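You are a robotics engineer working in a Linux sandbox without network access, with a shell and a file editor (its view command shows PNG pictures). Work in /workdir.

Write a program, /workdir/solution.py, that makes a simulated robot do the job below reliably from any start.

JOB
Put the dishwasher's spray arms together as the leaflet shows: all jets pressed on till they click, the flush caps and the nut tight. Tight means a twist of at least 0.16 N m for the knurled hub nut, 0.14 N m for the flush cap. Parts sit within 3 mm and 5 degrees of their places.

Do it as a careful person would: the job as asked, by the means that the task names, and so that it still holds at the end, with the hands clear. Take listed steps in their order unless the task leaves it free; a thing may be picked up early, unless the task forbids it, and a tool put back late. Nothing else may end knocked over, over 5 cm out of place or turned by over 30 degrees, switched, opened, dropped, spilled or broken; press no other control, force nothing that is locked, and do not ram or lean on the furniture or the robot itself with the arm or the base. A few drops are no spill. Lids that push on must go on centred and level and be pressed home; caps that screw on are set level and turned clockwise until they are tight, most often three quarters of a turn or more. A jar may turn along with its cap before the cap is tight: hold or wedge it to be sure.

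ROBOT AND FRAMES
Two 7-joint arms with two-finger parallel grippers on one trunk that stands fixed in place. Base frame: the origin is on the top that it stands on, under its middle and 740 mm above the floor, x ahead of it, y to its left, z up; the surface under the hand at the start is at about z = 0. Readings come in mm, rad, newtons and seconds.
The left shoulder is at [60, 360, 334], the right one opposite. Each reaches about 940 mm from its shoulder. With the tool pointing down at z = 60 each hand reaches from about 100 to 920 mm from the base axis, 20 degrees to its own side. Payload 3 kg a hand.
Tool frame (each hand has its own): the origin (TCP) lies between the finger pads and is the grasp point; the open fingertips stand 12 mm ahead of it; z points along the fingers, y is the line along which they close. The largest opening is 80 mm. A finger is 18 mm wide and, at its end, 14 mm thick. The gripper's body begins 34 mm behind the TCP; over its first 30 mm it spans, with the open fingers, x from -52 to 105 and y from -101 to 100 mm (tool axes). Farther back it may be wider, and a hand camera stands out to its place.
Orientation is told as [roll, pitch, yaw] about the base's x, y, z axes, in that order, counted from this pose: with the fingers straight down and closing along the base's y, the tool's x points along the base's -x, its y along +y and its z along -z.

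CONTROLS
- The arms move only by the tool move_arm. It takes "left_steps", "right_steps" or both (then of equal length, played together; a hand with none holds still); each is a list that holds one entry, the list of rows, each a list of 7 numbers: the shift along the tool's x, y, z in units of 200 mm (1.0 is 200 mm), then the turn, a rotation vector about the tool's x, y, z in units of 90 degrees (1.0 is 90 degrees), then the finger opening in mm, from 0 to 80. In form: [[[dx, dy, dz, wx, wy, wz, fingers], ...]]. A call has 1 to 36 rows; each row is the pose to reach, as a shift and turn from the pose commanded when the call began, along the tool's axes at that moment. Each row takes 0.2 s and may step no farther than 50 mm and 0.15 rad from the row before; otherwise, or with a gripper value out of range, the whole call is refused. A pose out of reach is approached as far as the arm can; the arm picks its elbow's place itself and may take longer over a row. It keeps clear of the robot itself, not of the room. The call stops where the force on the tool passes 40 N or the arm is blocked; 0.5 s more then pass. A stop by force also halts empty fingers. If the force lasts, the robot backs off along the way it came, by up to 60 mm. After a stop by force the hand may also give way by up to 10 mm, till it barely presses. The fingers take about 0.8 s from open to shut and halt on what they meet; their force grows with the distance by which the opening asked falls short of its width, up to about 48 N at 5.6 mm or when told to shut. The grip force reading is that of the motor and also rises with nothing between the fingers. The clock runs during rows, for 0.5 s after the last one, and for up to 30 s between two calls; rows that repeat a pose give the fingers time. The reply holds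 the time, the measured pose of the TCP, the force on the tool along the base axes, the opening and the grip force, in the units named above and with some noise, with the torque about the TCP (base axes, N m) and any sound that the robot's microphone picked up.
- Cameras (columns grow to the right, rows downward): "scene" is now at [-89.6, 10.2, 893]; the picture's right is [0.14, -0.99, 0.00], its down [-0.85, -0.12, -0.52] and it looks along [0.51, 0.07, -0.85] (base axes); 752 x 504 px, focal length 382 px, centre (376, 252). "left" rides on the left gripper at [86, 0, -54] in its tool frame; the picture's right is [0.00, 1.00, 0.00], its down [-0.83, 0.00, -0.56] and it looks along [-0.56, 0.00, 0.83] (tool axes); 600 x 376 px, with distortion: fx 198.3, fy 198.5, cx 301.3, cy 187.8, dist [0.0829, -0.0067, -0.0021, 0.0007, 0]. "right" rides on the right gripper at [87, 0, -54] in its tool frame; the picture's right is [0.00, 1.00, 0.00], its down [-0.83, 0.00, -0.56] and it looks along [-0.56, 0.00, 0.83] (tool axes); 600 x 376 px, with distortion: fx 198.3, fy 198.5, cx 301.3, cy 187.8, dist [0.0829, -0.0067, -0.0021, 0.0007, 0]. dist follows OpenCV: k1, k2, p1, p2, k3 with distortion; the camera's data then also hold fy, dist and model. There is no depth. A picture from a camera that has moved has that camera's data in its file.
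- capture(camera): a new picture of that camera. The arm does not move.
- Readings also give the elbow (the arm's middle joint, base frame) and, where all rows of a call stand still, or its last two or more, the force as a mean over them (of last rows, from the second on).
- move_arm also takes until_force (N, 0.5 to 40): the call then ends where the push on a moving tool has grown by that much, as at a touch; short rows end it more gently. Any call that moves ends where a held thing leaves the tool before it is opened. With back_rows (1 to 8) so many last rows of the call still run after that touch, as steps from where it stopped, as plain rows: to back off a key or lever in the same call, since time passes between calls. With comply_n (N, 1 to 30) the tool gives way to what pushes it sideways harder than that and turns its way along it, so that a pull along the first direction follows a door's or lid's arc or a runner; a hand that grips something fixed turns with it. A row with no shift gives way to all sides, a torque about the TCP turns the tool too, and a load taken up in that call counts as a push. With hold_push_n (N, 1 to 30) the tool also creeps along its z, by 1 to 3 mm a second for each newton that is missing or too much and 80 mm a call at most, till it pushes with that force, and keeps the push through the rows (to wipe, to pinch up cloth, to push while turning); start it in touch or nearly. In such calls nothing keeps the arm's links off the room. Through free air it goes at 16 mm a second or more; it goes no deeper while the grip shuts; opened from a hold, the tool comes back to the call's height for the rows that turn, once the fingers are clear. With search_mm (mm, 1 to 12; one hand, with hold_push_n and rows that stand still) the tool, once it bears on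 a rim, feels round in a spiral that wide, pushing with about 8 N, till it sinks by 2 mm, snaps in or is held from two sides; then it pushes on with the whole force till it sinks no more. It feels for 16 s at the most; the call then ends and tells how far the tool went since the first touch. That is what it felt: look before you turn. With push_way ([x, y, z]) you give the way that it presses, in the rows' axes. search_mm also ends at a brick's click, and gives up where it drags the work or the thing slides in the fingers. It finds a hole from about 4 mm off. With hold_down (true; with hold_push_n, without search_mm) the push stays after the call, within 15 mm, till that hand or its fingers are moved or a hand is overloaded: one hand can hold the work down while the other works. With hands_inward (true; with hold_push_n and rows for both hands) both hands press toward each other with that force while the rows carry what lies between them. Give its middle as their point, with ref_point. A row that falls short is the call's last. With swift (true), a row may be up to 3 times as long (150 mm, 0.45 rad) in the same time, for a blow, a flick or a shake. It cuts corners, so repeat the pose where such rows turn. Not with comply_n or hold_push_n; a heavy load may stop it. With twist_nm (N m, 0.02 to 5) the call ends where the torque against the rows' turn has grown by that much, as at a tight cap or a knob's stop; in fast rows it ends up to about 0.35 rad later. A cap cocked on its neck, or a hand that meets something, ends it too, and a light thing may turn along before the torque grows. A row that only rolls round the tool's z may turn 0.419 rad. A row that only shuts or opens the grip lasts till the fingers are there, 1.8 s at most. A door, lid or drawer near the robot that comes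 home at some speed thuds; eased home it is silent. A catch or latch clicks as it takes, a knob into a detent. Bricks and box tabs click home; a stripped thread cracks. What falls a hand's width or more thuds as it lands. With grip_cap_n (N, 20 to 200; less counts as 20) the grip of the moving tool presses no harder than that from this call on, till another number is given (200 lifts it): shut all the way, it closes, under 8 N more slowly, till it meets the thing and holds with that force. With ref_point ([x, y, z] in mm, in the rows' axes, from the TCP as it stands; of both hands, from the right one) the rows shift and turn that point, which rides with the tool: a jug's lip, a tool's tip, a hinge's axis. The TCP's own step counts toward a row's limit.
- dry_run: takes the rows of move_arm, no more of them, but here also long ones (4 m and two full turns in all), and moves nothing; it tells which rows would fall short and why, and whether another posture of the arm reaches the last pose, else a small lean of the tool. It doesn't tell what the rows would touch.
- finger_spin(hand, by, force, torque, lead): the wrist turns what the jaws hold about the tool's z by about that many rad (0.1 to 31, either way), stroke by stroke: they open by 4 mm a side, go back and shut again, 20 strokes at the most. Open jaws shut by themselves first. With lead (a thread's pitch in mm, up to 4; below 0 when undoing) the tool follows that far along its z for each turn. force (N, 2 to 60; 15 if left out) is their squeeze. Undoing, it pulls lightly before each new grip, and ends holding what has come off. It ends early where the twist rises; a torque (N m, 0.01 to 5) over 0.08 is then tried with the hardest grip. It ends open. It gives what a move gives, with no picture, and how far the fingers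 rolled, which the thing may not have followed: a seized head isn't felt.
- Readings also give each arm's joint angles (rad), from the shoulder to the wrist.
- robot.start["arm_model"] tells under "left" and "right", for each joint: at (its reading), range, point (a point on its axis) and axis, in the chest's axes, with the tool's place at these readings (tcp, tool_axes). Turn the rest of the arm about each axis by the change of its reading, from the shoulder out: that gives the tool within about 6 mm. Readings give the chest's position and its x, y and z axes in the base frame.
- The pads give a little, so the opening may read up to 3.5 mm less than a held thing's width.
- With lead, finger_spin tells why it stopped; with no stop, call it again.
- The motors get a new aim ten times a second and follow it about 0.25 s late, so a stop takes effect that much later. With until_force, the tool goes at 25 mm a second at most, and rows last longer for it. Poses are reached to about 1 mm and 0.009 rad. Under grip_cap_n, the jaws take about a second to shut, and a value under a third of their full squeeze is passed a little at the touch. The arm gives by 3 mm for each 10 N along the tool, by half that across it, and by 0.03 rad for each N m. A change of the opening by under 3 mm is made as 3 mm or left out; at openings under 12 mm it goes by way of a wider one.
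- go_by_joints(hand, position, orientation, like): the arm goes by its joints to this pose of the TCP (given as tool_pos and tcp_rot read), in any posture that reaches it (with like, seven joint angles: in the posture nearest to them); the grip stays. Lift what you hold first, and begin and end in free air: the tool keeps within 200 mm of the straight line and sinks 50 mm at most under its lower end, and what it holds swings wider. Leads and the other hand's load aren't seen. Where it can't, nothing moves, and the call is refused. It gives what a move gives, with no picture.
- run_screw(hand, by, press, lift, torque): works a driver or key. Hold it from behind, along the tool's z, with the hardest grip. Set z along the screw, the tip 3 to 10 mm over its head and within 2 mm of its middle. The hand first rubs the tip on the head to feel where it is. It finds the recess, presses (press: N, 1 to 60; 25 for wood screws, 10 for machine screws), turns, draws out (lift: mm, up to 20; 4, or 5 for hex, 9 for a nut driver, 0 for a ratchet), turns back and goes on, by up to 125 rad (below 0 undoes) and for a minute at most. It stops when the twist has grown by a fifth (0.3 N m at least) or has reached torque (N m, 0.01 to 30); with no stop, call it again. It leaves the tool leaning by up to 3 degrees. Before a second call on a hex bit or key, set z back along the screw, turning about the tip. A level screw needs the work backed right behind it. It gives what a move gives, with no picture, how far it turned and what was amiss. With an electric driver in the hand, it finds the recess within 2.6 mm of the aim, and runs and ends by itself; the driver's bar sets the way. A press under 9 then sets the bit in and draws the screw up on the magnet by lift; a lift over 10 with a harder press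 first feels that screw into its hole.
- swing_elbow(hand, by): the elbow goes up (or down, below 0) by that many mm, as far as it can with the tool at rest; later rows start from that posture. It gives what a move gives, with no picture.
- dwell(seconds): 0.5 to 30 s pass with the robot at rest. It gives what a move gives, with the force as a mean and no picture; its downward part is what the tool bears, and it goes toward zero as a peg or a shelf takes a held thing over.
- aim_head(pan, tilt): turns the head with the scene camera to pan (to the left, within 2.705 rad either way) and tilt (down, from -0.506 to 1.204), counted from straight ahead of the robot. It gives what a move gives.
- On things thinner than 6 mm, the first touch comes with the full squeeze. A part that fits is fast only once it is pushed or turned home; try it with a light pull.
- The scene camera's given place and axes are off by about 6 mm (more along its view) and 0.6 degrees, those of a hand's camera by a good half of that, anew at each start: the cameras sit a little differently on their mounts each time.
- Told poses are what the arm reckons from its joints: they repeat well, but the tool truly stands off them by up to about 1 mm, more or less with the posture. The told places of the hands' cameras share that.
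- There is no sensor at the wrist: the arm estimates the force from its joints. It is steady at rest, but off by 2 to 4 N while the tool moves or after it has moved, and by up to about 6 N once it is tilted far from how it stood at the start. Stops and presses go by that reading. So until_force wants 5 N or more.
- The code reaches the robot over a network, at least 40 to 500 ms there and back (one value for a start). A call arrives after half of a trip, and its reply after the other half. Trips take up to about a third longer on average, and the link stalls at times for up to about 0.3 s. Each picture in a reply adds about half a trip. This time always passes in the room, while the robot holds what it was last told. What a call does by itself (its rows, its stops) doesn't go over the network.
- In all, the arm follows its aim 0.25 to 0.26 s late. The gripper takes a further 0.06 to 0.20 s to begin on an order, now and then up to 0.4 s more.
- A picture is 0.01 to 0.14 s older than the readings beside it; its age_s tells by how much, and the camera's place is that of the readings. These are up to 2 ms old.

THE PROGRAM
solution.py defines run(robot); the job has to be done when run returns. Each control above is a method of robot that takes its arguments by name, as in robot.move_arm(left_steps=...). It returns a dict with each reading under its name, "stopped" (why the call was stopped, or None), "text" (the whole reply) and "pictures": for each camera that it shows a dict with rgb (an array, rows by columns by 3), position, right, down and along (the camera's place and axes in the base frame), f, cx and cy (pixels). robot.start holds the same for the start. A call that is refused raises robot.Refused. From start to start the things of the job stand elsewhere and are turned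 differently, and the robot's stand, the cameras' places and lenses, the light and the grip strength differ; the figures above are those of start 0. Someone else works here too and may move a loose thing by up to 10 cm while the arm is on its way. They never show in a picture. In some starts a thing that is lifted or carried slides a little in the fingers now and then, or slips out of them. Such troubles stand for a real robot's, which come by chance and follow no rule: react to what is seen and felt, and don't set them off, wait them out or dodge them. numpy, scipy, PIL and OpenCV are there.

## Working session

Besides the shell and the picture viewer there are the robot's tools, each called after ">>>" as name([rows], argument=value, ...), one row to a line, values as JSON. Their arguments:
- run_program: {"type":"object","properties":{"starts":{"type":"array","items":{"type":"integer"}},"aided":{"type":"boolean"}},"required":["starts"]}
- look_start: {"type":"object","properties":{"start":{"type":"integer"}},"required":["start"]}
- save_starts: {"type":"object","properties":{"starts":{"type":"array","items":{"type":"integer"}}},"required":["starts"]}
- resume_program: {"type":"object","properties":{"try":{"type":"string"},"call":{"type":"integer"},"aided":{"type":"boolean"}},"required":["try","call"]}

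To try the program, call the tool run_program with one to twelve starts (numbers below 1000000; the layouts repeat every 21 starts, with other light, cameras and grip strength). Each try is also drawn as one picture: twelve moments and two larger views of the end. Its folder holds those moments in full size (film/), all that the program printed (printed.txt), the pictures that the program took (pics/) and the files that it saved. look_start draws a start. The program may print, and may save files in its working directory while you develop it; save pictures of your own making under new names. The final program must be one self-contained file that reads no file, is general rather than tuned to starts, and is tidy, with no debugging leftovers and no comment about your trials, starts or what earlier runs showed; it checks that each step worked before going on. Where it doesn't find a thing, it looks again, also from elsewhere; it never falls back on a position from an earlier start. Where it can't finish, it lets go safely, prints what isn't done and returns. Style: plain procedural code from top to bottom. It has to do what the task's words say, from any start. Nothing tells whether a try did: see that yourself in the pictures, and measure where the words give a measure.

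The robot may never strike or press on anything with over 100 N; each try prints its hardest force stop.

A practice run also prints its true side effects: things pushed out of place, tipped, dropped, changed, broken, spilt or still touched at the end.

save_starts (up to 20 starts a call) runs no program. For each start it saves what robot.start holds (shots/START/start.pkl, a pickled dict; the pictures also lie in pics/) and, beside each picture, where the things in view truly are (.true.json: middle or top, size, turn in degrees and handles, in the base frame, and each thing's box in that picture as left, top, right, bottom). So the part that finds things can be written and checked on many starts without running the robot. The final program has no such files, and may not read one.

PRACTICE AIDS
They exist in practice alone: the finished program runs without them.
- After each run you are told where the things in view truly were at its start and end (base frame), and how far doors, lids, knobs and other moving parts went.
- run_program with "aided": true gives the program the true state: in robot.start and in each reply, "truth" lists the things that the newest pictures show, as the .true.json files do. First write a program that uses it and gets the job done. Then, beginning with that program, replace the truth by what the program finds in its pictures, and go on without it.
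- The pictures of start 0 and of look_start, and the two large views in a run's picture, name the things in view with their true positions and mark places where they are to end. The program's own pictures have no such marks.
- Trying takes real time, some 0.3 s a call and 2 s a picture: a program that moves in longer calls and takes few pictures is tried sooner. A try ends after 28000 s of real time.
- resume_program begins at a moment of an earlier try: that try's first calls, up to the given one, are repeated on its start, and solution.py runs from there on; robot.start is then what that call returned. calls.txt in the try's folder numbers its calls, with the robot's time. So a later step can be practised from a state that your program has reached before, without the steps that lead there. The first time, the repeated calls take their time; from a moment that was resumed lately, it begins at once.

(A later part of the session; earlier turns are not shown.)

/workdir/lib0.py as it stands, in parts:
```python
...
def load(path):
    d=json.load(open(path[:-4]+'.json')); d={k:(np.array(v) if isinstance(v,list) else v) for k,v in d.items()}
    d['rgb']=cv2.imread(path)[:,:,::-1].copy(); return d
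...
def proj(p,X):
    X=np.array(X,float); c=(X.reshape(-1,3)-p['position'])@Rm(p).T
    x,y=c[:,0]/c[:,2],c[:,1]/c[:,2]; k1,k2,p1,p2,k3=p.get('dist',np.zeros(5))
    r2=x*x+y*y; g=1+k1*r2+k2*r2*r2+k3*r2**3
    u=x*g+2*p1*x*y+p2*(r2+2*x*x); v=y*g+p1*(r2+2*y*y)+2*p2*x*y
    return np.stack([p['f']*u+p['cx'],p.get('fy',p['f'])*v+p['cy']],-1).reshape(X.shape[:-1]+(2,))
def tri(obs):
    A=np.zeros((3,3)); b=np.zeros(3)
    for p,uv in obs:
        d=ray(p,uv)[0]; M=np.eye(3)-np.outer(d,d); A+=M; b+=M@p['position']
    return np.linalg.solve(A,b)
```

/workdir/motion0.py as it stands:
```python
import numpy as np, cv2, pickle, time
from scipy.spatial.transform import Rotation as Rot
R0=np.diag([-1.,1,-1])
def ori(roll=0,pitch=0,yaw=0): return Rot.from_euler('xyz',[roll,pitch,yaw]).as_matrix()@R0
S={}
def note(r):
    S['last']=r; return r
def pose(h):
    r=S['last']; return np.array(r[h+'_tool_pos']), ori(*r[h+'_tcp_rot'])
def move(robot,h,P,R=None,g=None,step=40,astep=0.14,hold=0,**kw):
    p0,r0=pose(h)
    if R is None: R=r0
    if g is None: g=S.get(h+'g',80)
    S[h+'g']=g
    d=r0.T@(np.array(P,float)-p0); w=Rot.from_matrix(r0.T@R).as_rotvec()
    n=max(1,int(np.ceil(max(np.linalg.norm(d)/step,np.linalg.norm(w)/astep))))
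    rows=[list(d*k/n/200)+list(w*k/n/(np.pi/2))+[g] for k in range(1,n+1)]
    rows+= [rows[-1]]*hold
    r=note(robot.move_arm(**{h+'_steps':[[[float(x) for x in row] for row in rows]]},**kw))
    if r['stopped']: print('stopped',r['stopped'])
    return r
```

View /workdir/v/l1.png

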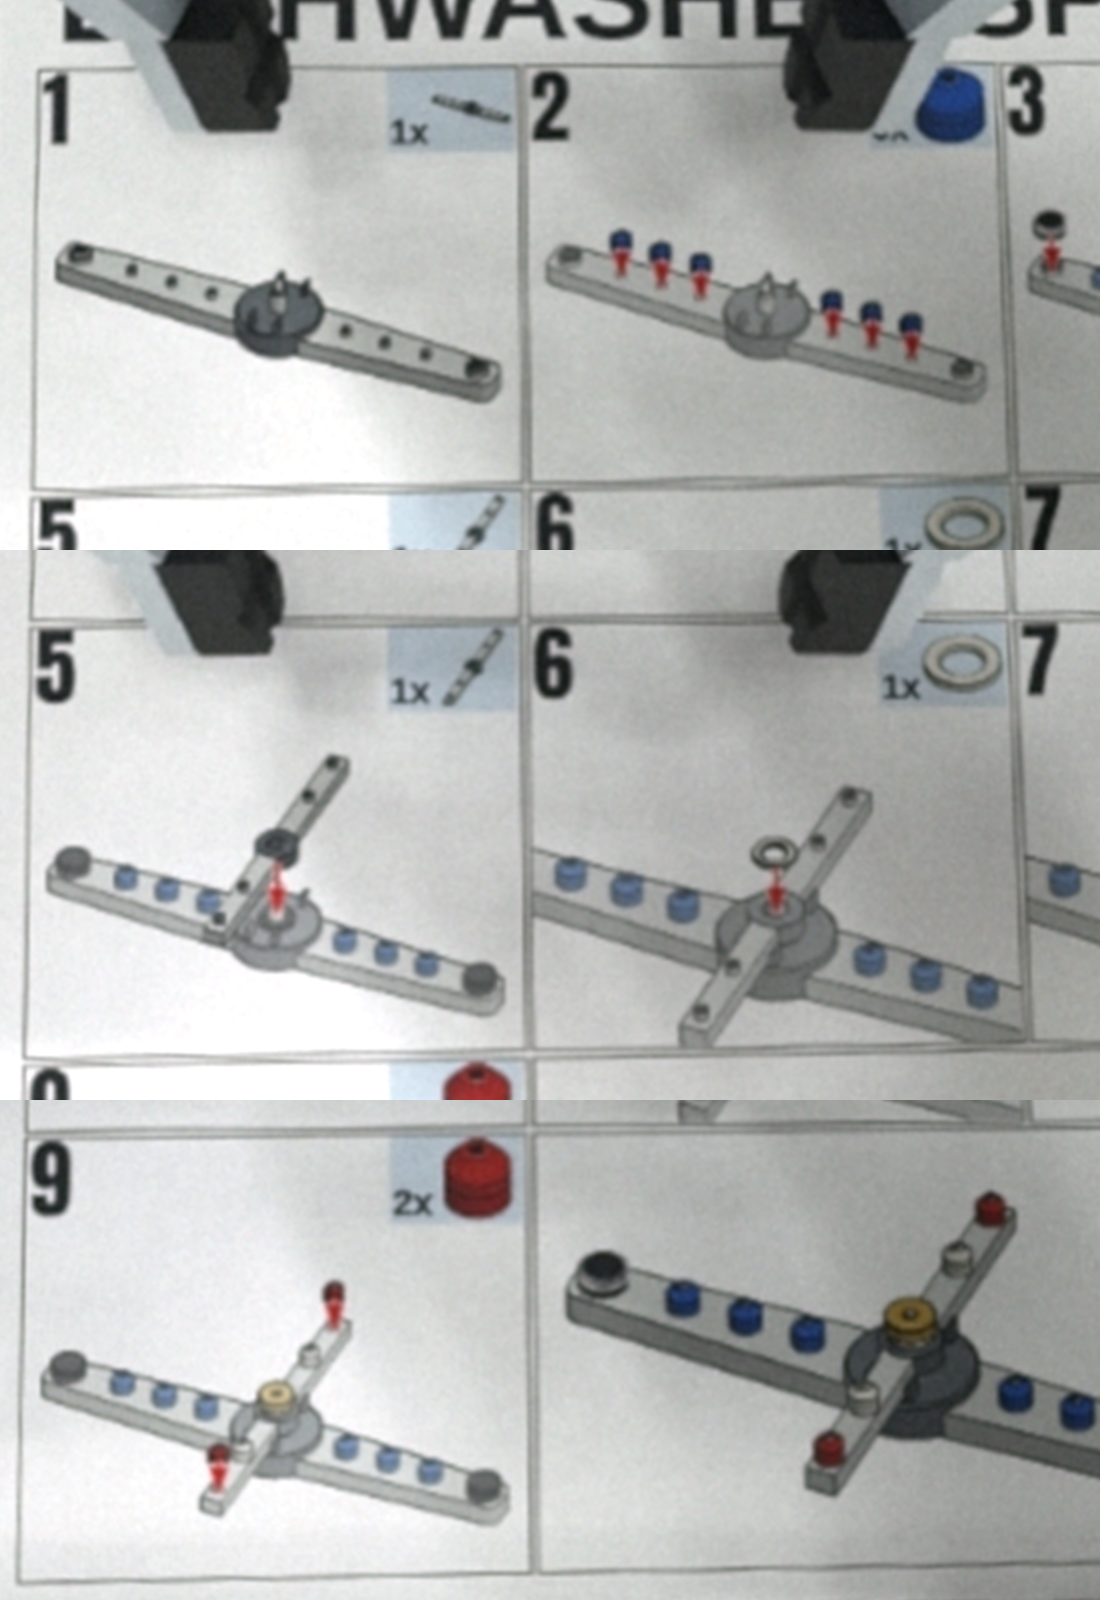

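View /workdir/v/l2.png

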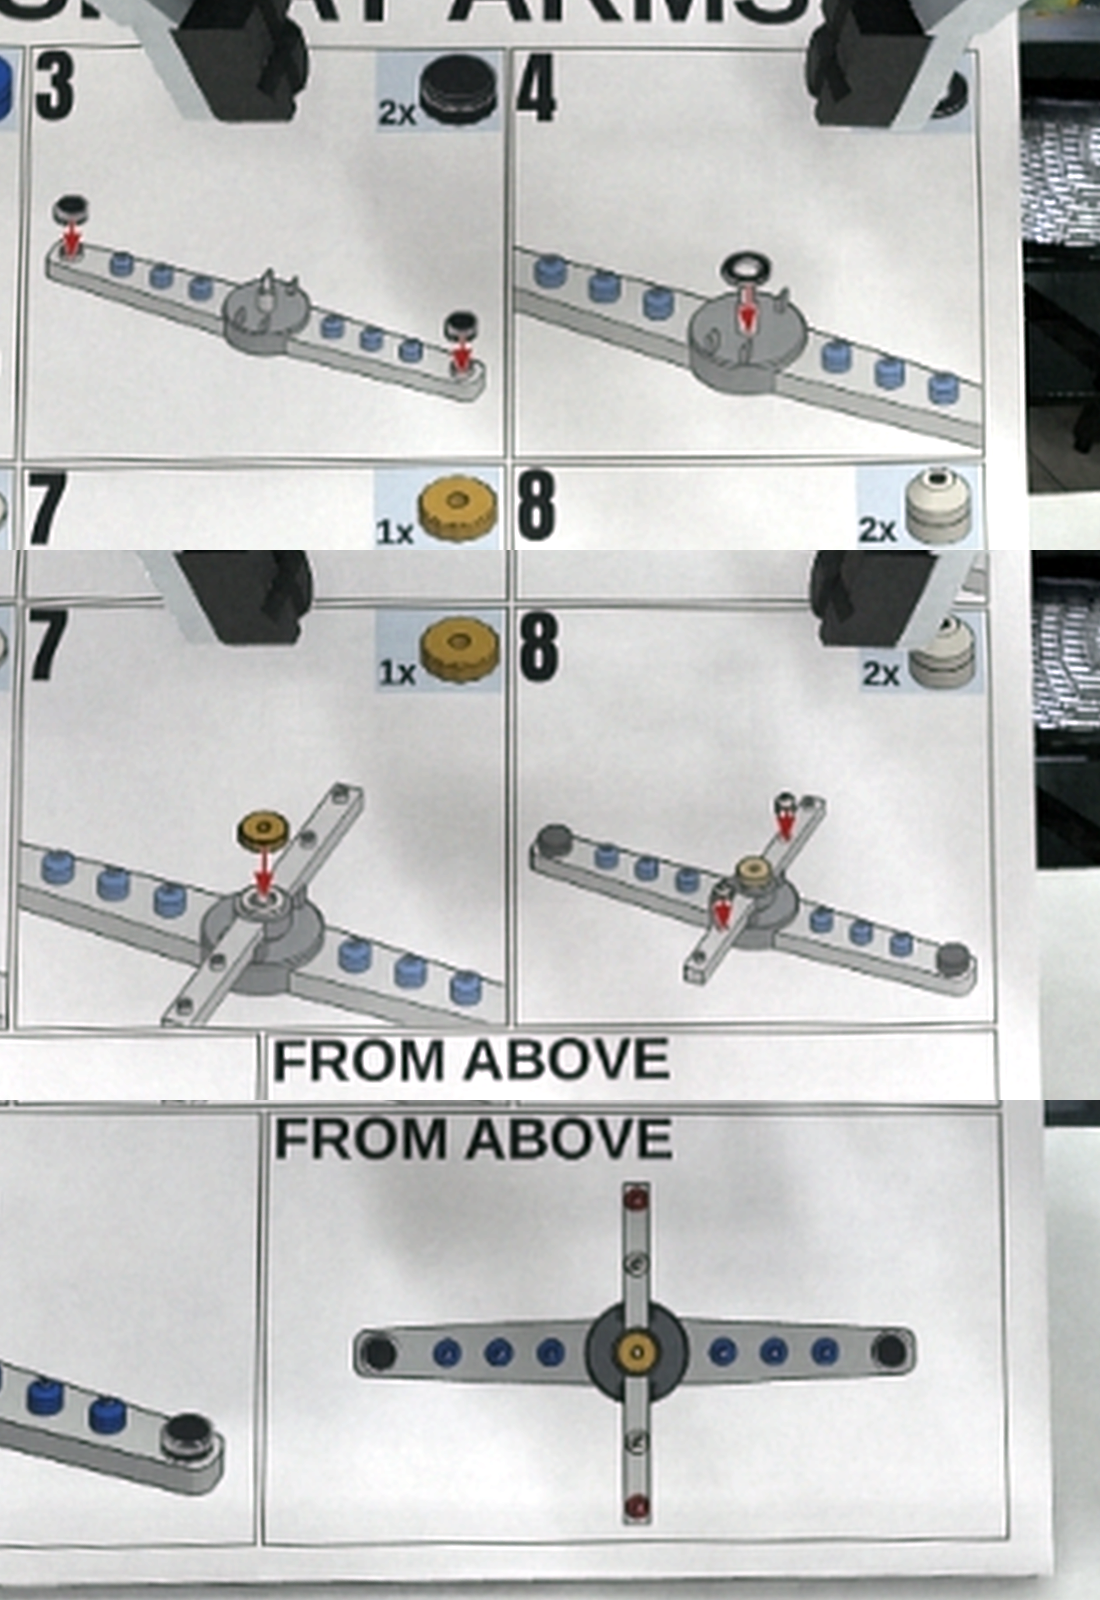

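View /workdir/v/l3.png

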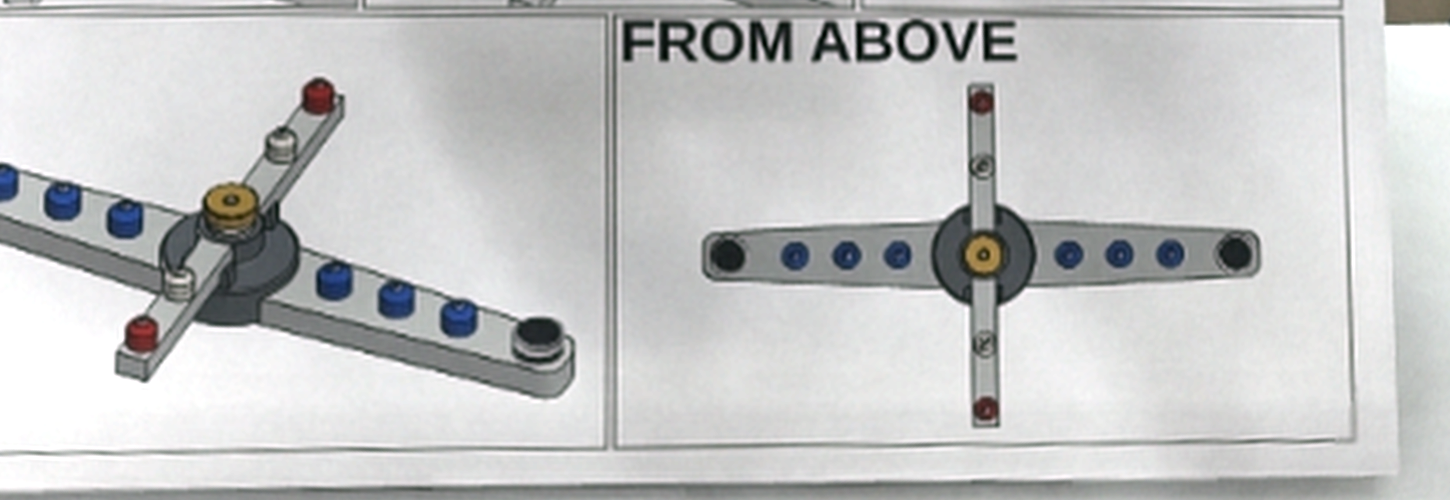

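```bash
cd /workdir; cat > mont.py <<'EOF'
import sys,cv2,numpy as np
# mont.py out cols scale [crop x0,y0,x1,y1|-] files...
out,cols,sc,crop=sys.argv[1],int(sys.argv[2]),float(sys.argv[3]),sys.argv[4]
ims=[]
for f in sys.argv[5:]:
    im=cv2.imread(f)
    if crop!='-':
        x0,y0,x1,y1=map(int,crop.split(',')); im=im[y0:y1,x0:x1]
    im=cv2.resize(im,None,fx=sc,fy=sc,interpolation=cv2.INTER_CUBIC)
    im=(255*np.clip(im/max(60,np.percentile(im,99.5)),0,1)**0.75).astype('u1')
    cv2.putText(im,'/'.join(f.split('/')[-3::2]),(3,14),0,0.45,(0,255,255),1)
    ims.append(im)
h=max(i.shape[0] for i in ims); w=max(i.shape[1] for i in ims)
ims=[cv2.copyMakeBorder(i,0,h-i.shape[0],0,w-i.shape[1],0) for i in ims]
while len(ims)%cols: ims.append(ims[0]*0)
cv2.imwrite(out,np.vstack([np.hstack(ims[k:k+cols]) for k in range(0,len(ims),cols)]))
EOF
P=runs/002_start0/pics; python3 mont.py v/a.png 2 2.4 140,40,460,300 $P/022_right.png $P/024_right.png $P/027_right.png $P/029_right.png;  python3 mont.py v/b.png 1 2.4 0,80,600,300 $P/034_right.png $P/036_right.png $P/038_right.png;  python3 mont.py v/c.png 1 2.4 0,80,600,300 $P/042_left.png $P/044_left.png $P/047_left.png
```

```text
(no output)
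```

View /workdir/v/a.png

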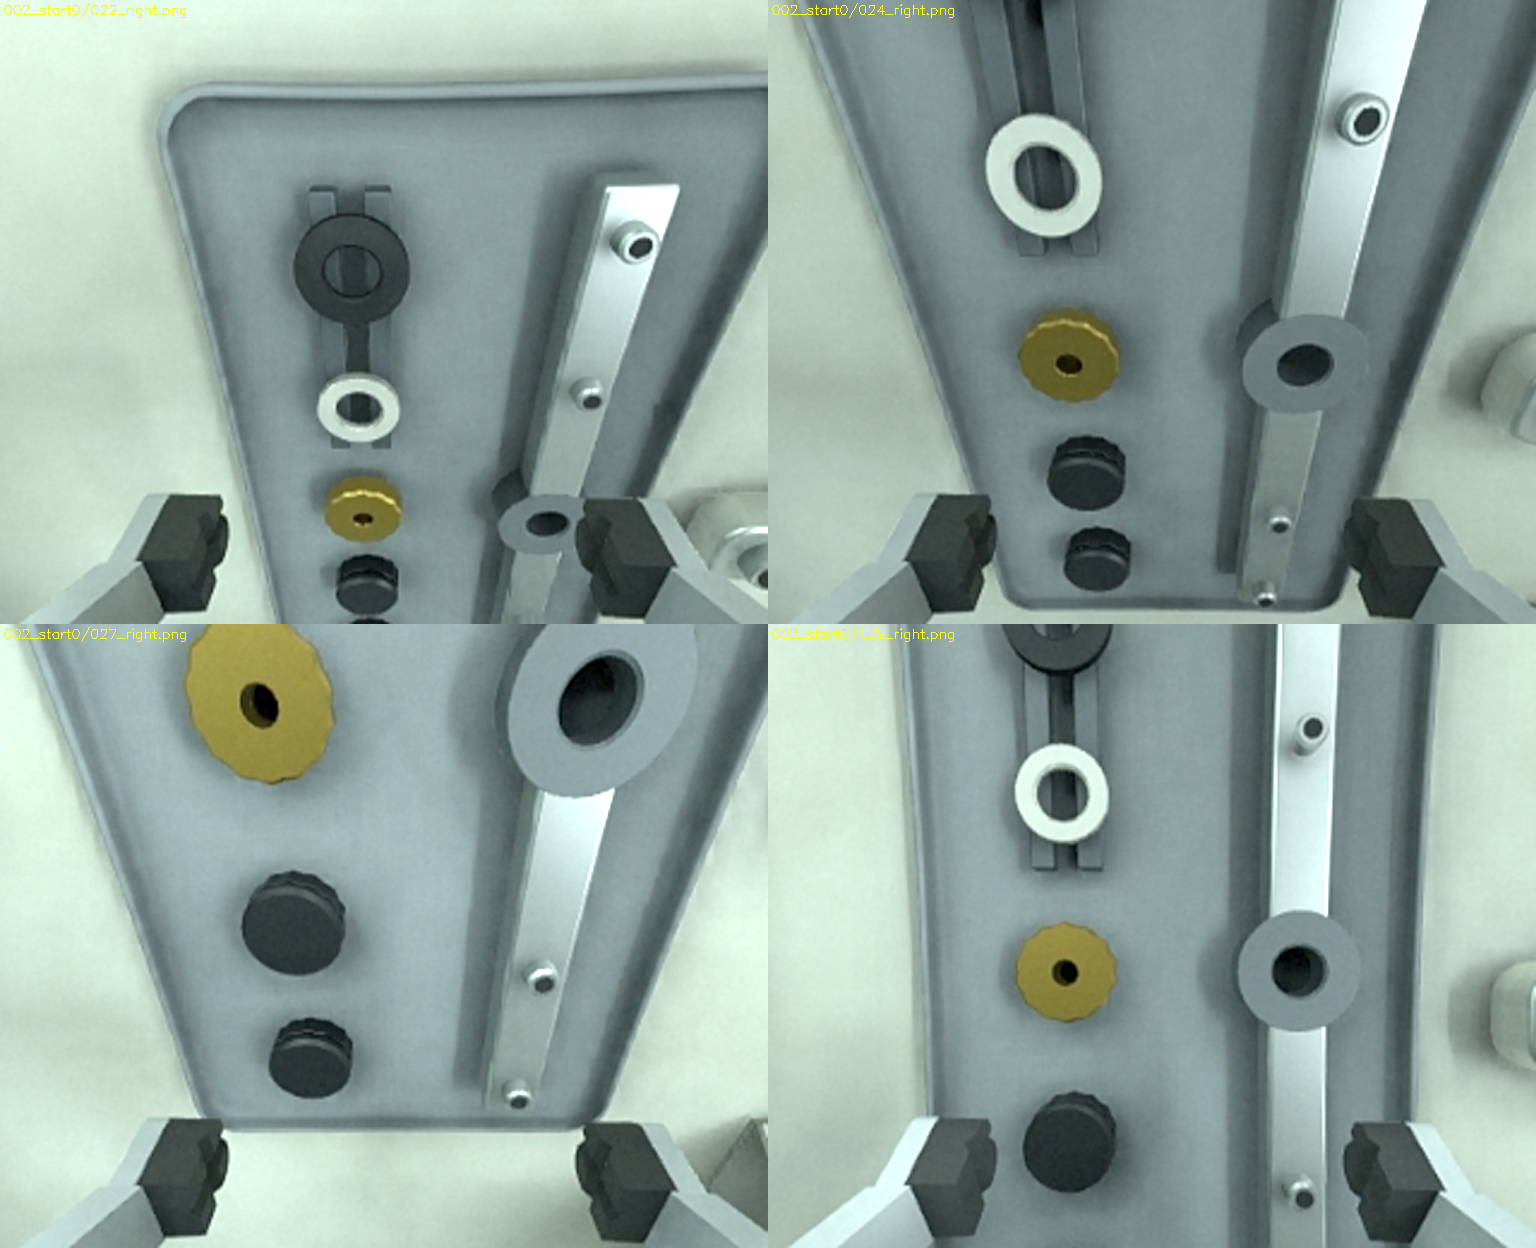

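View /workdir/v/b.png

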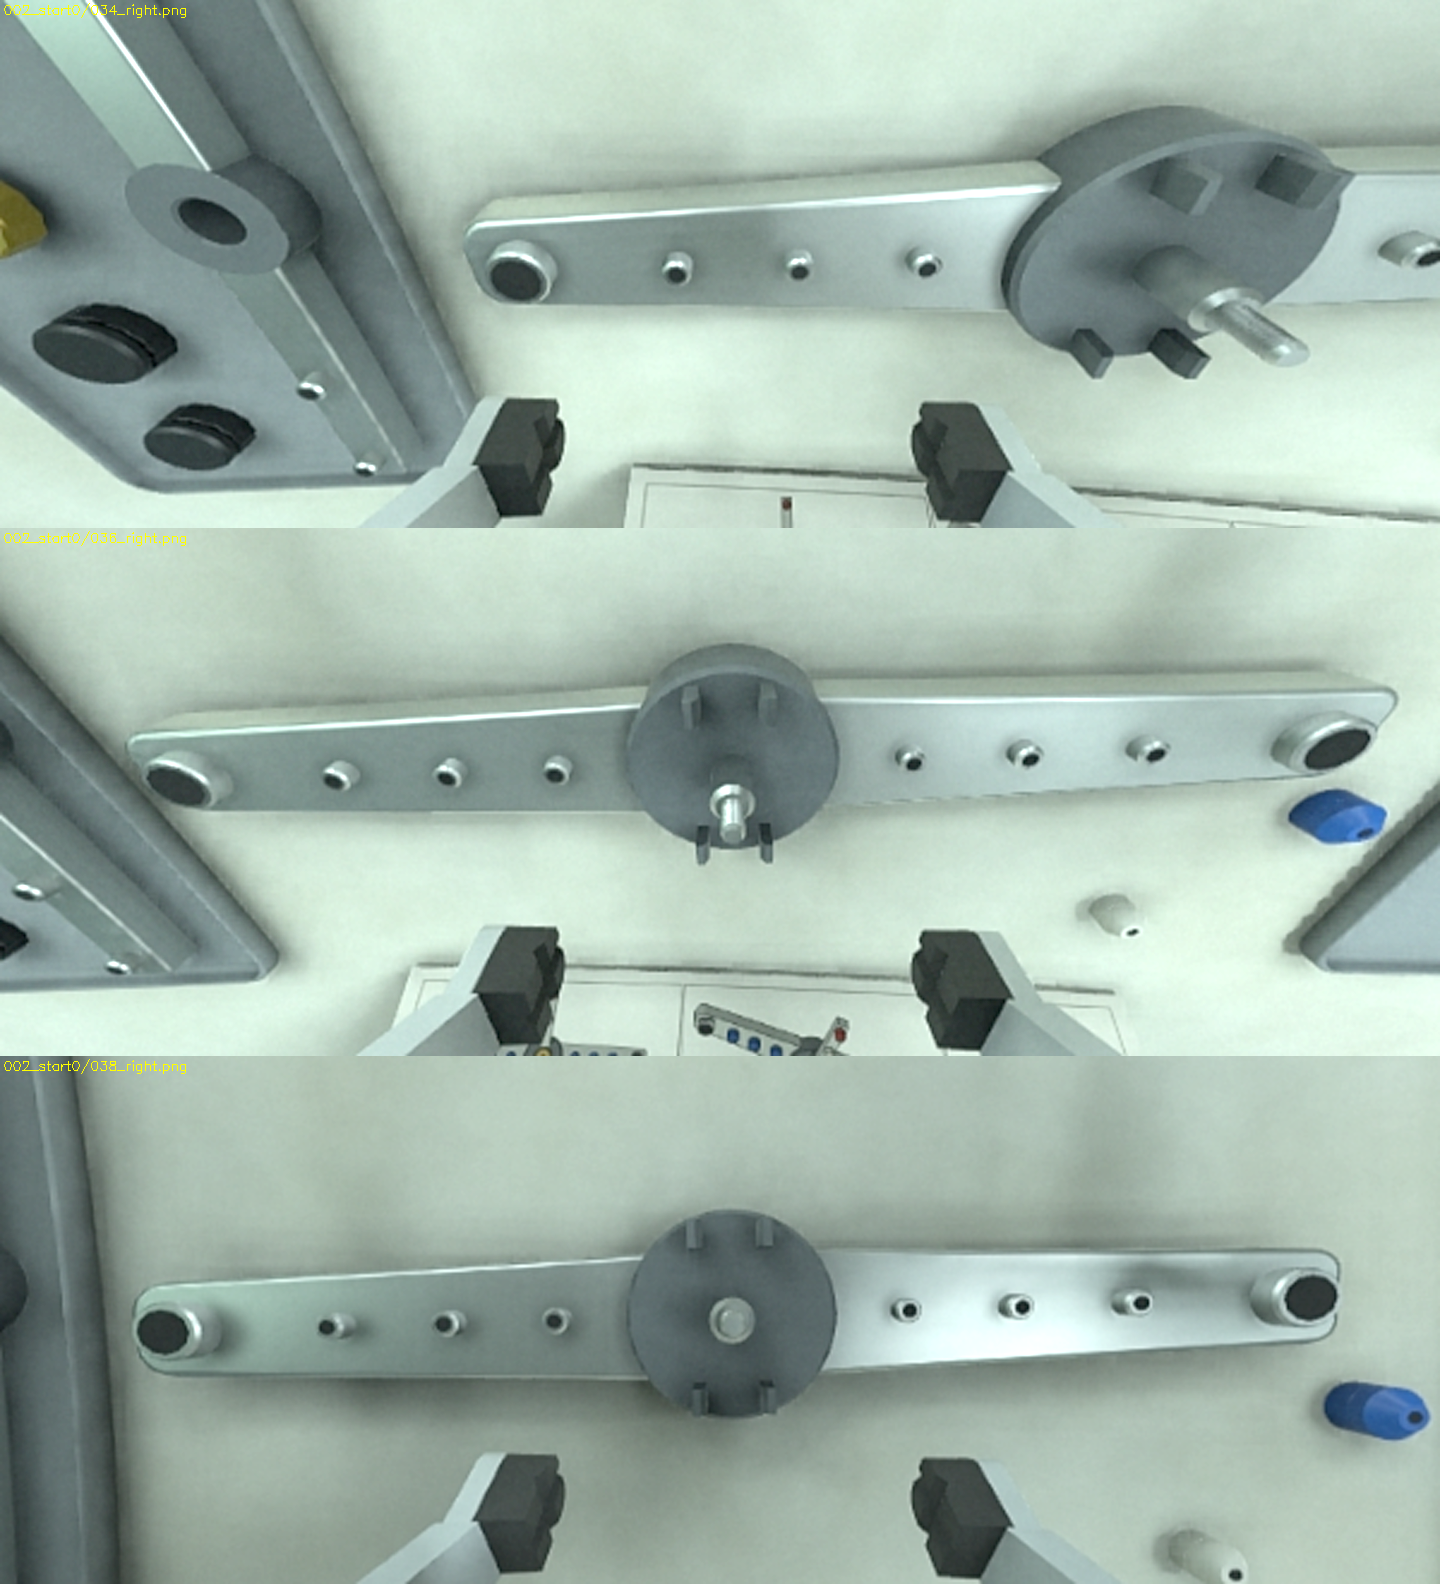

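View /workdir/v/c.png

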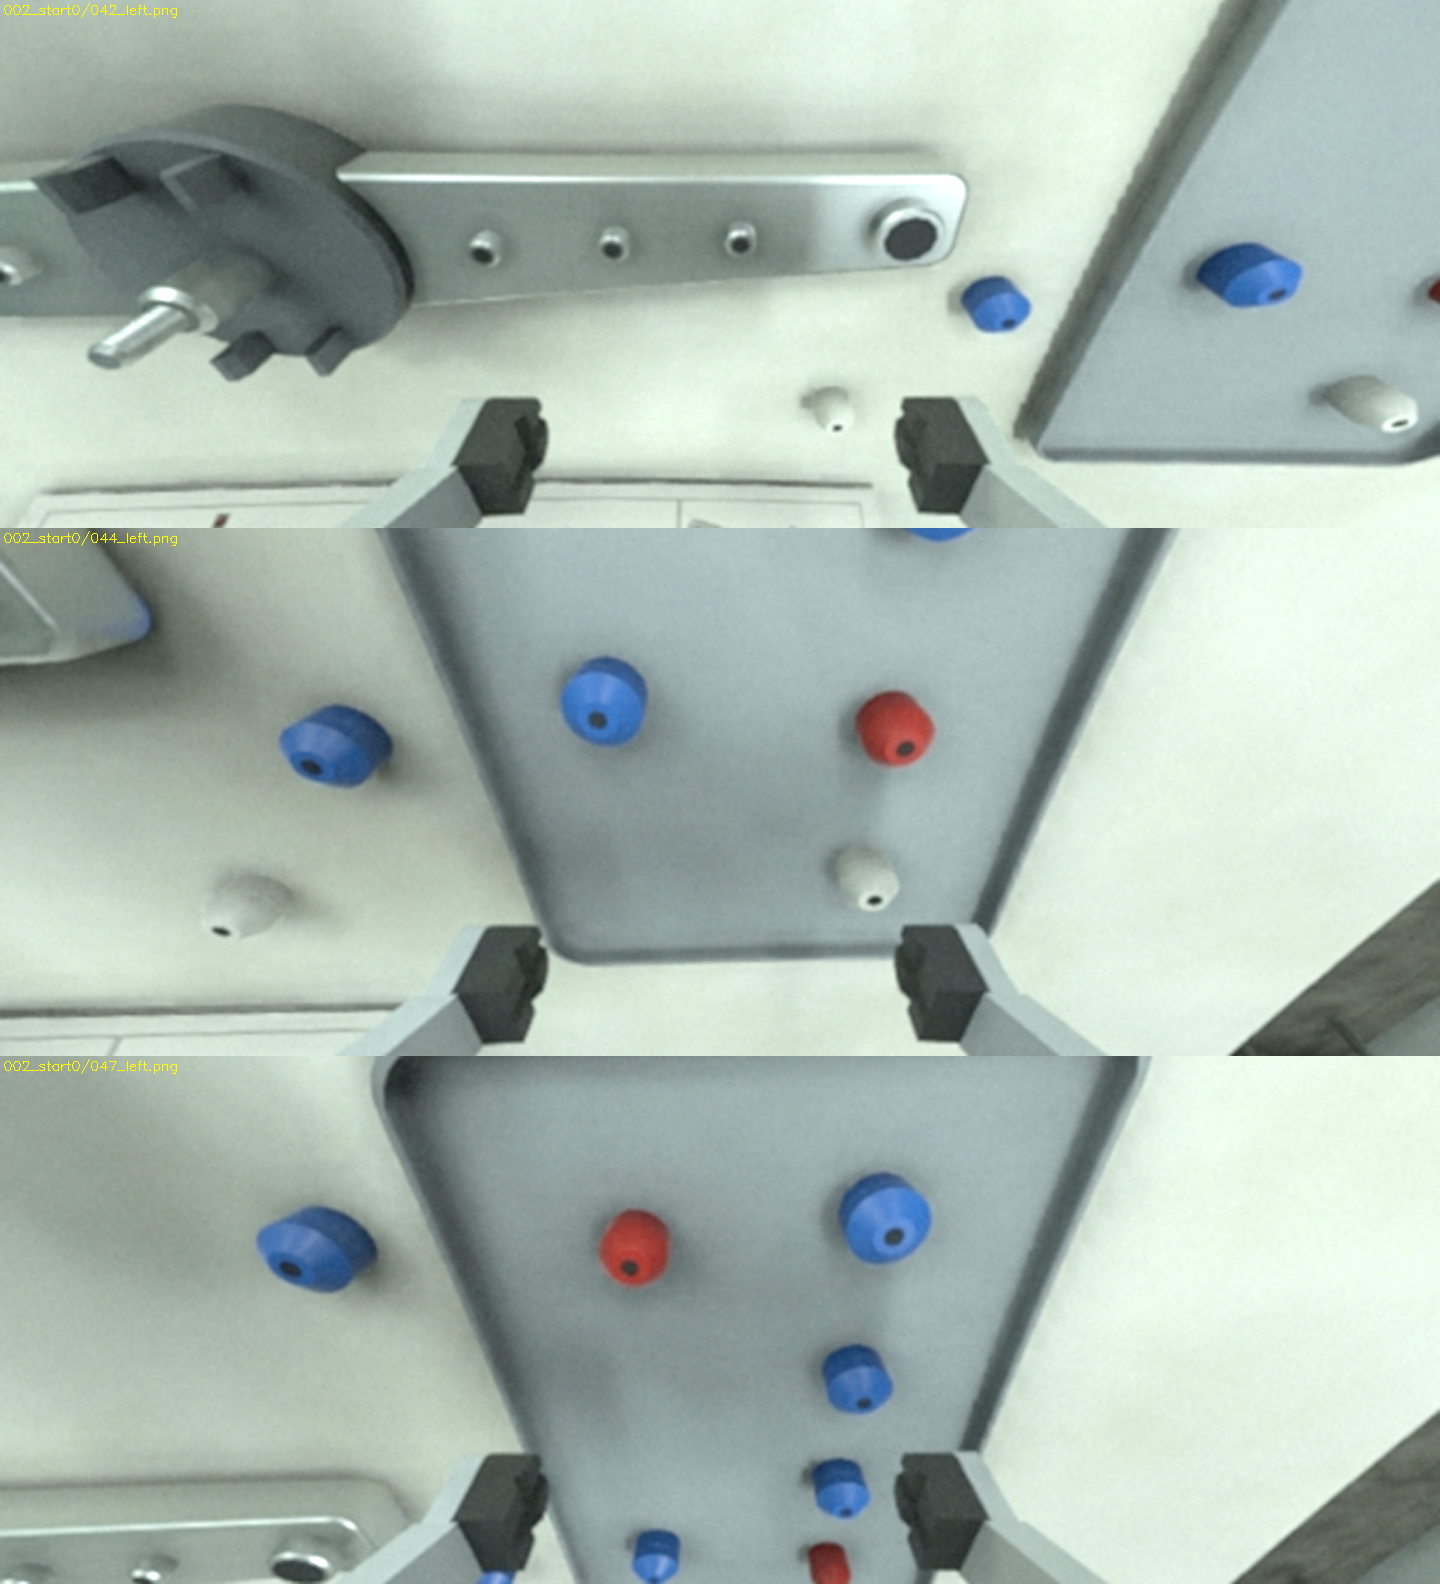

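```bash
cd /workdir; cat > geo1.py <<'EOF'
from lib0 import *
from scipy.optimize import least_squares
from scipy.spatial.transform import Rotation as Rot
P='runs/002_start0/pics/'
def dot(p,uv,r):
    g=p['rgb'].astype('f4').mean(2); u,v=uv
    for _ in range(3):
        x0,y0=int(round(u))-r-2,int(round(v))-r-2; w=cv2.resize(g[y0:y0+2*r+5,x0:x0+2*r+5],None,fx=8,fy=8,interpolation=cv2.INTER_CUBIC)
        c=w.shape[0]//2; lo=w[c-8:c+8,c-8:c+8].min(); t=lo+0.35*(np.percentile(w,80)-lo)
        n,l,st,ce=cv2.connectedComponentsWithStats((w<t).astype('u1'))
        k=1+np.argmin(np.linalg.norm(ce[1:]-c,axis=1)); u,v=x0+(ce[k][0]+.5)/8-.5,y0+(ce[k][1]+.5)/8-.5
    return np.array([u,v])
def f(x,y,row): return (x/2.4,(y-528*row)/2.4+80)
obs={'034_right':{0:f(517,278,0),1:f(676,274,0),2:f(799,271,0),3:f(928,267,0),4:f(1428,256,0)},
'036_right':{0:f(178,784,1),1:f(335,779,1),2:f(446,777,1),3:f(555,774,1),4:f(914,761,1),5:f(1031,758,1),6:f(1155,753,1),7:f(1339,749,1)},
'038_right':{0:f(162,1331,2),1:f(327,1327,2),2:f(443,1324,2),3:f(554,1321,2),4:f(910,1310,2),5:f(1022,1306,2),6:f(1141,1303,2),7:f(1311,1297,2)},
'042_left':{4:f(483,254,0),5:f(612,249,0),6:f(740,244,0),7:f(911,239,0)}}
O=[]
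for k,d in obs.items():
    p=load(P+k+'.png')
    for i,uv in d.items():
        O.append((k,p,i,dot(p,uv,12 if i in(0,7) else 4)))
for i in range(8):
    o=[(p,uv) for k,p,j,uv in O if j==i and 'right' in k]
    X=tri(o); print(i,X.round(2),[np.round(proj(p,X)-uv,2) for p,uv in o], np.linalg.norm(X[:2]-[482,114]).round(1))
EOF
python3 geo1.py; grep -E "^(left|right)_(tool_pos|tcp_rot)" runs/002_start0/printed.txt | head -20; cat runs/002_start0/pics/003_left.json
```

```text
0 [490.36 -87.54  28.34] [array([ 1.42, -0.26]), array([ 0.09, -1.33]), array([-2.86,  1.13])] 201.7
1 [489.49 -35.89  24.9 ] [array([ 1.55, -1.53]), array([-1.42, -0.41]), array([-1.07,  1.78])] 150.1
2 [488.31   5.45  24.62] [array([ 1.62, -1.53]), array([-1.11, -0.51]), array([-0.84,  1.93])] 108.7
3 [486.97  46.92  24.67] [array([ 1.75, -1.57]), array([-0.69, -0.37]), array([-0.73,  1.84])] 67.3
4 [482.15 184.75  25.68] [array([ 4.  , -1.65]), array([-0.93, -0.19]), array([-0.17,  1.71])] 70.7
5 [479.15 224.58  28.7 ] [array([-0.44, -0.05]), array([ 0.45, -0.04])] 110.6
6 [477.72 264.99  28.88] [array([-0.7 , -0.07]), array([ 0.7 , -0.08])] 151.1
7 [475.96 317.46  29.66] [array([-1.27, -0.11]), array([ 1.21, -0.14])] 203.5
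left_tool_pos: [736.7, 230.4, 249.3]
left_tcp_rot: [0.002, -0.454, -0.066]
right_tool_pos: [559.6, -150.1, 330.3]
right_tcp_rot: [0.0, 0.0, 0.0]
left_tool_pos: [698.9, 233.8, 178.8]
left_tcp_rot: [0.002, -0.454, -0.066]
right_tool_pos: [559.5, -149.8, 330.2]
right_tcp_rot: [0.0, 0.0, 0.0]
left_tool_pos: [670.7, 234.7, 126.1]
left_tcp_rot: [-0.003, -0.456, -0.07]
right_tool_pos: [559.5, -149.9, 330.2]
right_tcp_rot: [0.0, 0.0, 0.0]
left_tool_pos: [450.9, 450.3, 250.0]
left_tcp_rot: [-0.004, -0.003, 0.002]
right_tool_pos: [722.5, 21.5, 248.7]
right_tcp_rot: [0.002, -0.45, -0.068]
left_tool_pos: [450.8, 450.5, 249.9]
left_tcp_rot: [-0.004, -0.003, 0.002]
right_tool_pos: [685.1, 23.2, 178.5]
right_tcp_rot: [-0.006, -0.459, -0.067]
{"position": [635.3, 236.1, 258.7], "right": [0.0666, 0.9978, 0.0009], "down": [0.4953, -0.0338, 0.8681], "along": [0.8661, -0.0573, -0.4965], "f": 198.3, "cx": 301.3, "cy": 187.8, "fy": 198.5, "dist": [0.0829, -0.0067, -0.0021, 0.0007, 0], "model": "radial", "age_s": 0.09}
```

```bash
cd /workdir; cat > leafpos.py <<'EOF'
from lib0 import *
ims=[]
for i in range(20):
    p=load(f'shots/{i}/pics/000_scene.png')
    X,Y=np.meshgrid(np.arange(760,240,-2.),np.arange(640,-560,-2.),indexing='ij')
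    m=proj(p,np.stack([X,Y,0*X],-1)).astype('f4')
    im=cv2.remap(p['rgb'],m[...,0],m[...,1],cv2.INTER_CUBIC)[:,:,::-1].copy()
    im=np.clip(im*(220/np.percentile(im,90)),0,255).astype('u1')
    for x in (600,650,700): cv2.line(im,(0,(760-x)//2),(600,(760-x)//2),(0,0,255),1)
    cv2.putText(im,str(i),(3,250),0,0.6,(0,255,255),2)
    ims.append(im)
ims.append(ims[0]*0)
cv2.imwrite('v/a.png',np.vstack([np.hstack(ims[k:k+3]) for k in range(0,21,3)]))
EOF
python3 leafpos.py
```

```text
(no output)
```

View /workdir/v/a.png

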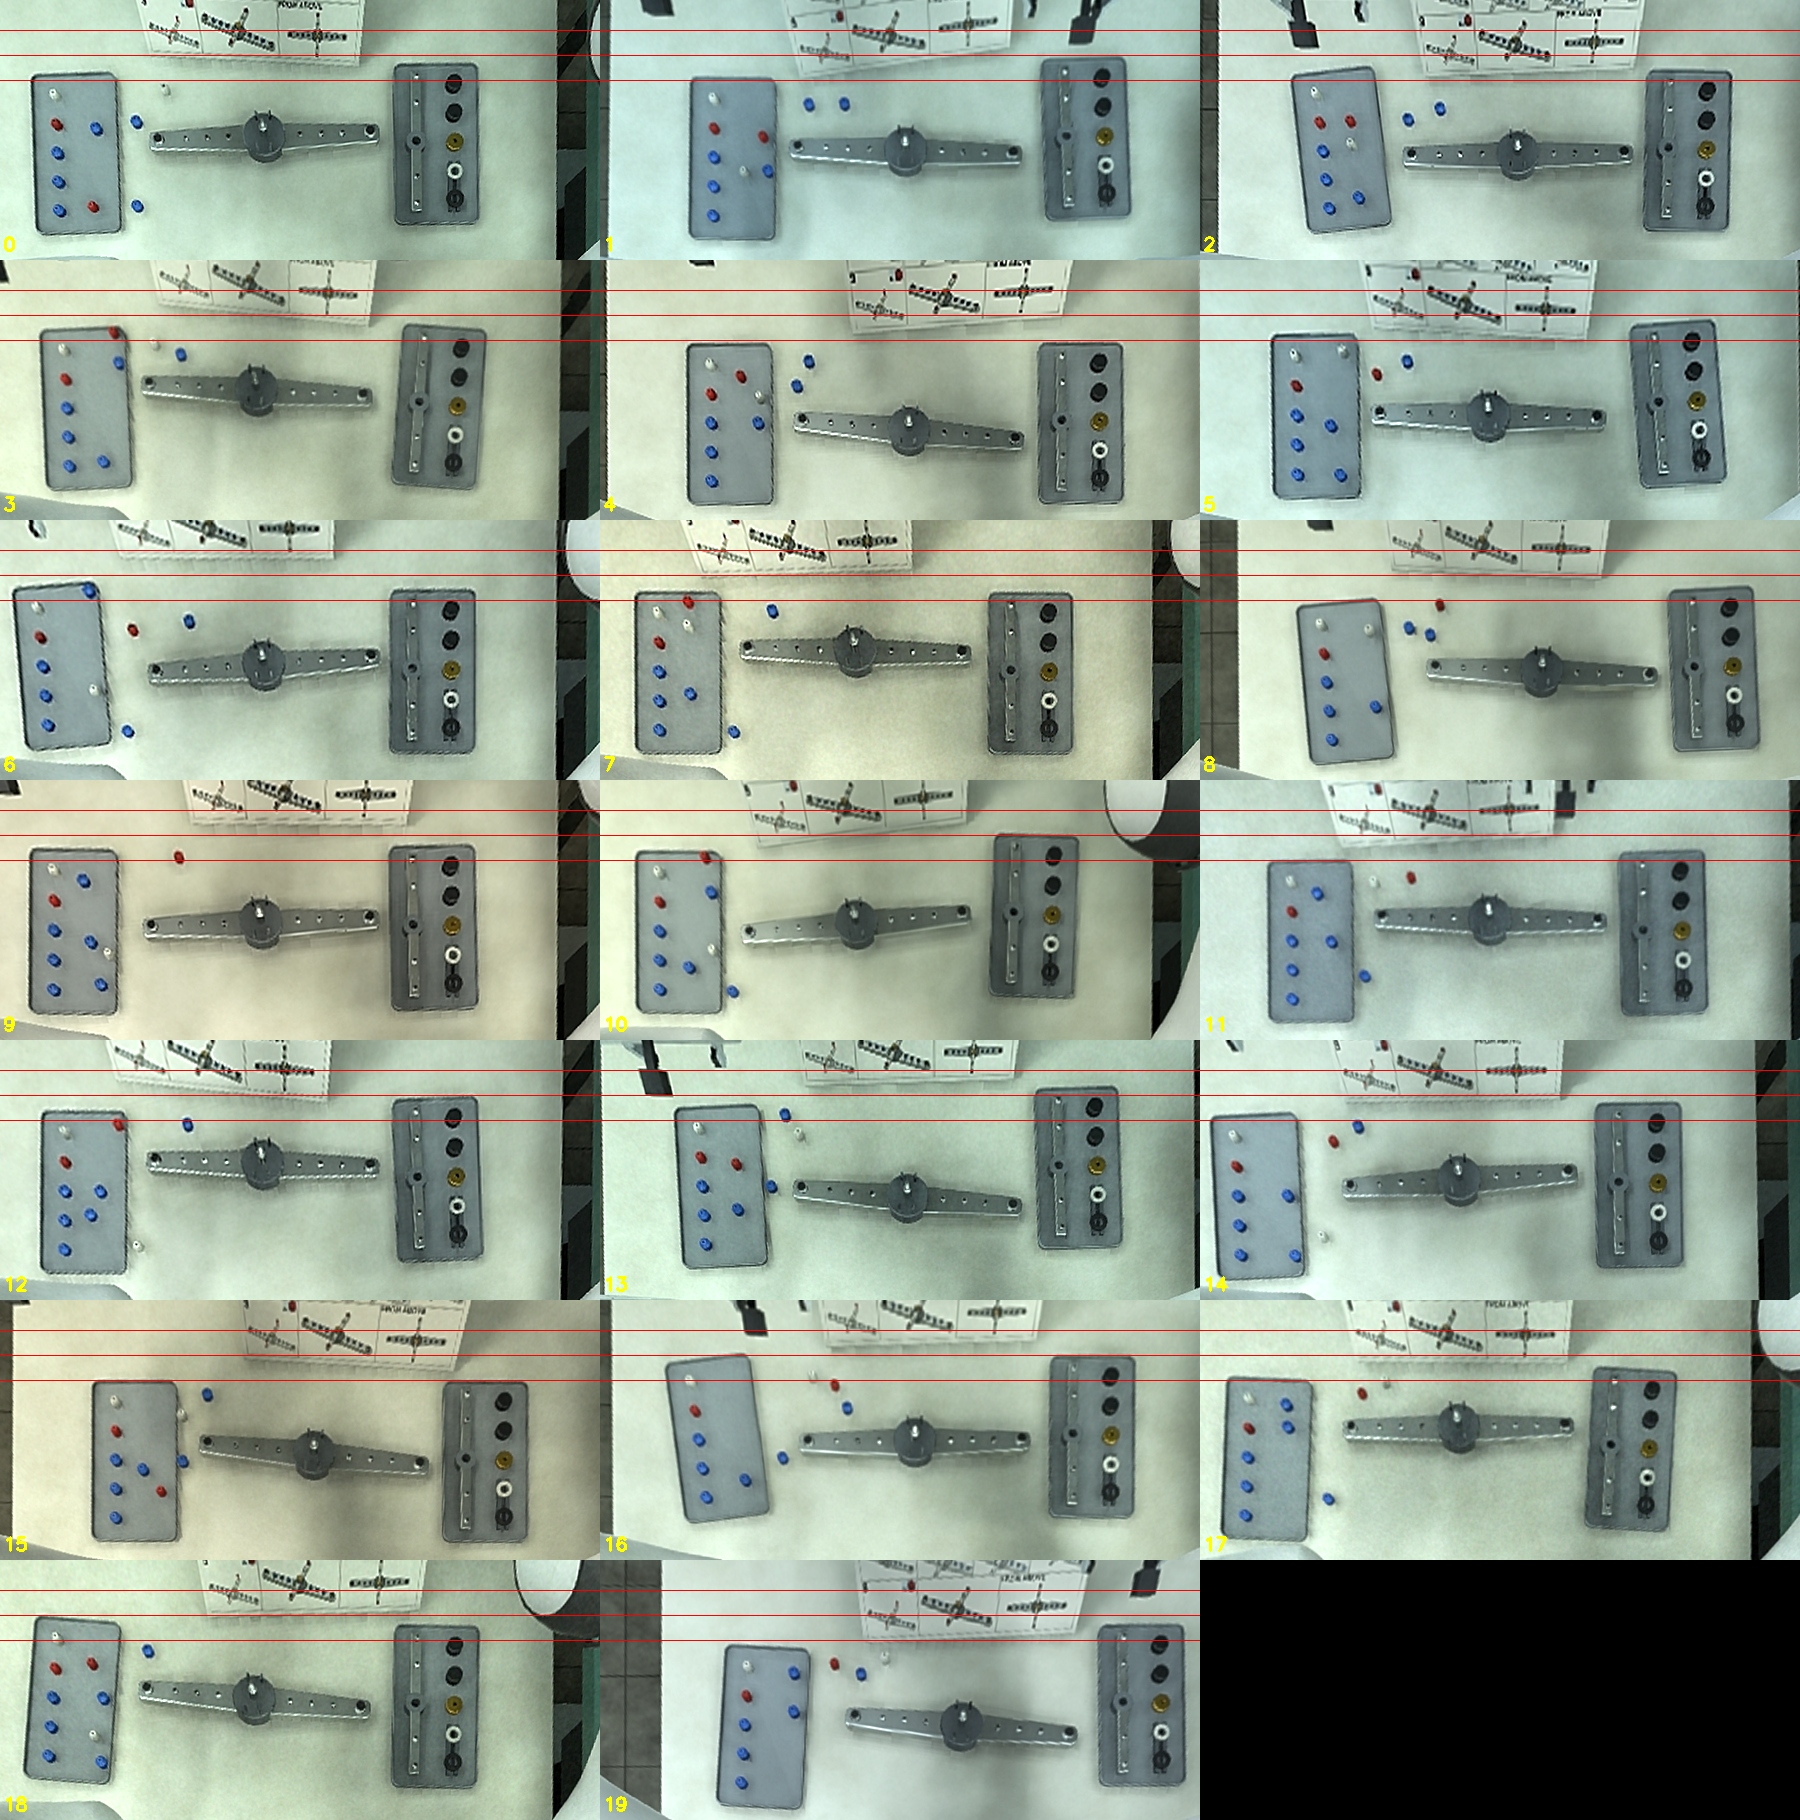

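```bash
cd /workdir; cat motion0.py > solution.py; cat >> solution.py <<'EOF'
def run(robot):
    note(robot.start)
    log=[]
    def look(h,T,dist,pitch=0,yaw=0,roll=0):
        R=Rot.from_euler('z',np.radians(yaw)).as_matrix()@ori(np.radians(roll),np.radians(pitch),0)
        al=R@np.array([-.56,0,.83])
        cam=np.array(T)-al*dist
        P=cam-R@np.array([86,0,-54.])
        for k in range(2):
            r=move(robot,h,P,R)
            p,q=pose(h); print(h,k,(p-P).round(2),(Rot.from_matrix(q@R.T).as_rotvec()*1000).round(1))
        r=robot.capture(camera=h)
        log.append((h,r))
    H=np.array([482,114,26.])
    move(robot,'right',[450,-250,250])
    for h,s in (('left',1),('right',-1)):
        T=H+[-3*s,110*s,0]
        look(h,T,190)
        look(h,T,150)
        look(h,T,170,yaw=-45)
        look(h,T,170,yaw=-80)
        look(h,T,170,yaw=0,pitch=30)
        look(h,T,170,yaw=45)
        look(h,T,170,yaw=80)
        look(h,T,170,roll=25)
        look(h,T,170,roll=-25)
        look(h,T,180,pitch=-20)
        look(h,H,170,pitch=-20)
        look(h,H,170,pitch=30)
        look(h,H,170,yaw=-60*s)
        look(h,H,170)
        look(h,H+[-60,0,0],250)
        look(h,H+[60,0,0],170)
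        move(robot,h,[450,114+330*s,200],ori())
    for T,d,p,y in [([400,-250,10],150,0,0),([400,-250,10],150,0,60),([480,-230,10],150,0,60),([480,-230,10],150,-25,0),([540,-230,10],150,30,0),([540,-230,10],150,0,-50),([400,-230,10],150,30,0),([480,-230,10],190,-30,70)]:
        look('right',T,d,p,y)
    for T,d,p,y in [([500,450,10],140,0,0),([500,450,10],140,30,0),([500,450,10],140,0,-60),([500,450,10],170,-30,0),([540,480,10],140,0,60)]:
        look('left',T,d,p,y)
    move(robot,'left',[450,450,150],ori(),g=40,hold=5); log.append(('left',robot.capture(camera='left')))
    move(robot,'left',[450,450,150],ori(),g=20,hold=5); log.append(('left',robot.capture(camera='left')))
    move(robot,'left',[450,450,150],ori(),g=0,hold=5); log.append(('left',robot.capture(camera='left')))
    # small steps
    for d in [(0.3,0,0),(0.3,0,0),(0,0.3,0),(0,0.3,0),(-0.5,-0.5,0),(1,0,0),(0,1,0),(0,0,1),(-1,0,0),(0,0,0),(0,0,0)]:
        p0,q0=pose('left')
        note(robot.move_arm(left_steps=[[[d[0]/200,d[1]/200,d[2]/200,0,0,0,0]]]))
        p1,q1=pose('left'); print(d,(q0.T@(p1-p0)).round(2),(Rot.from_matrix(q1@q0.T).as_rotvec()*1000).round(1))
    print(S['last']['text']); print(S['last'].keys())
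    pickle.dump(log,open('log.pkl','wb'))
EOF
```

```text
(no output)
```

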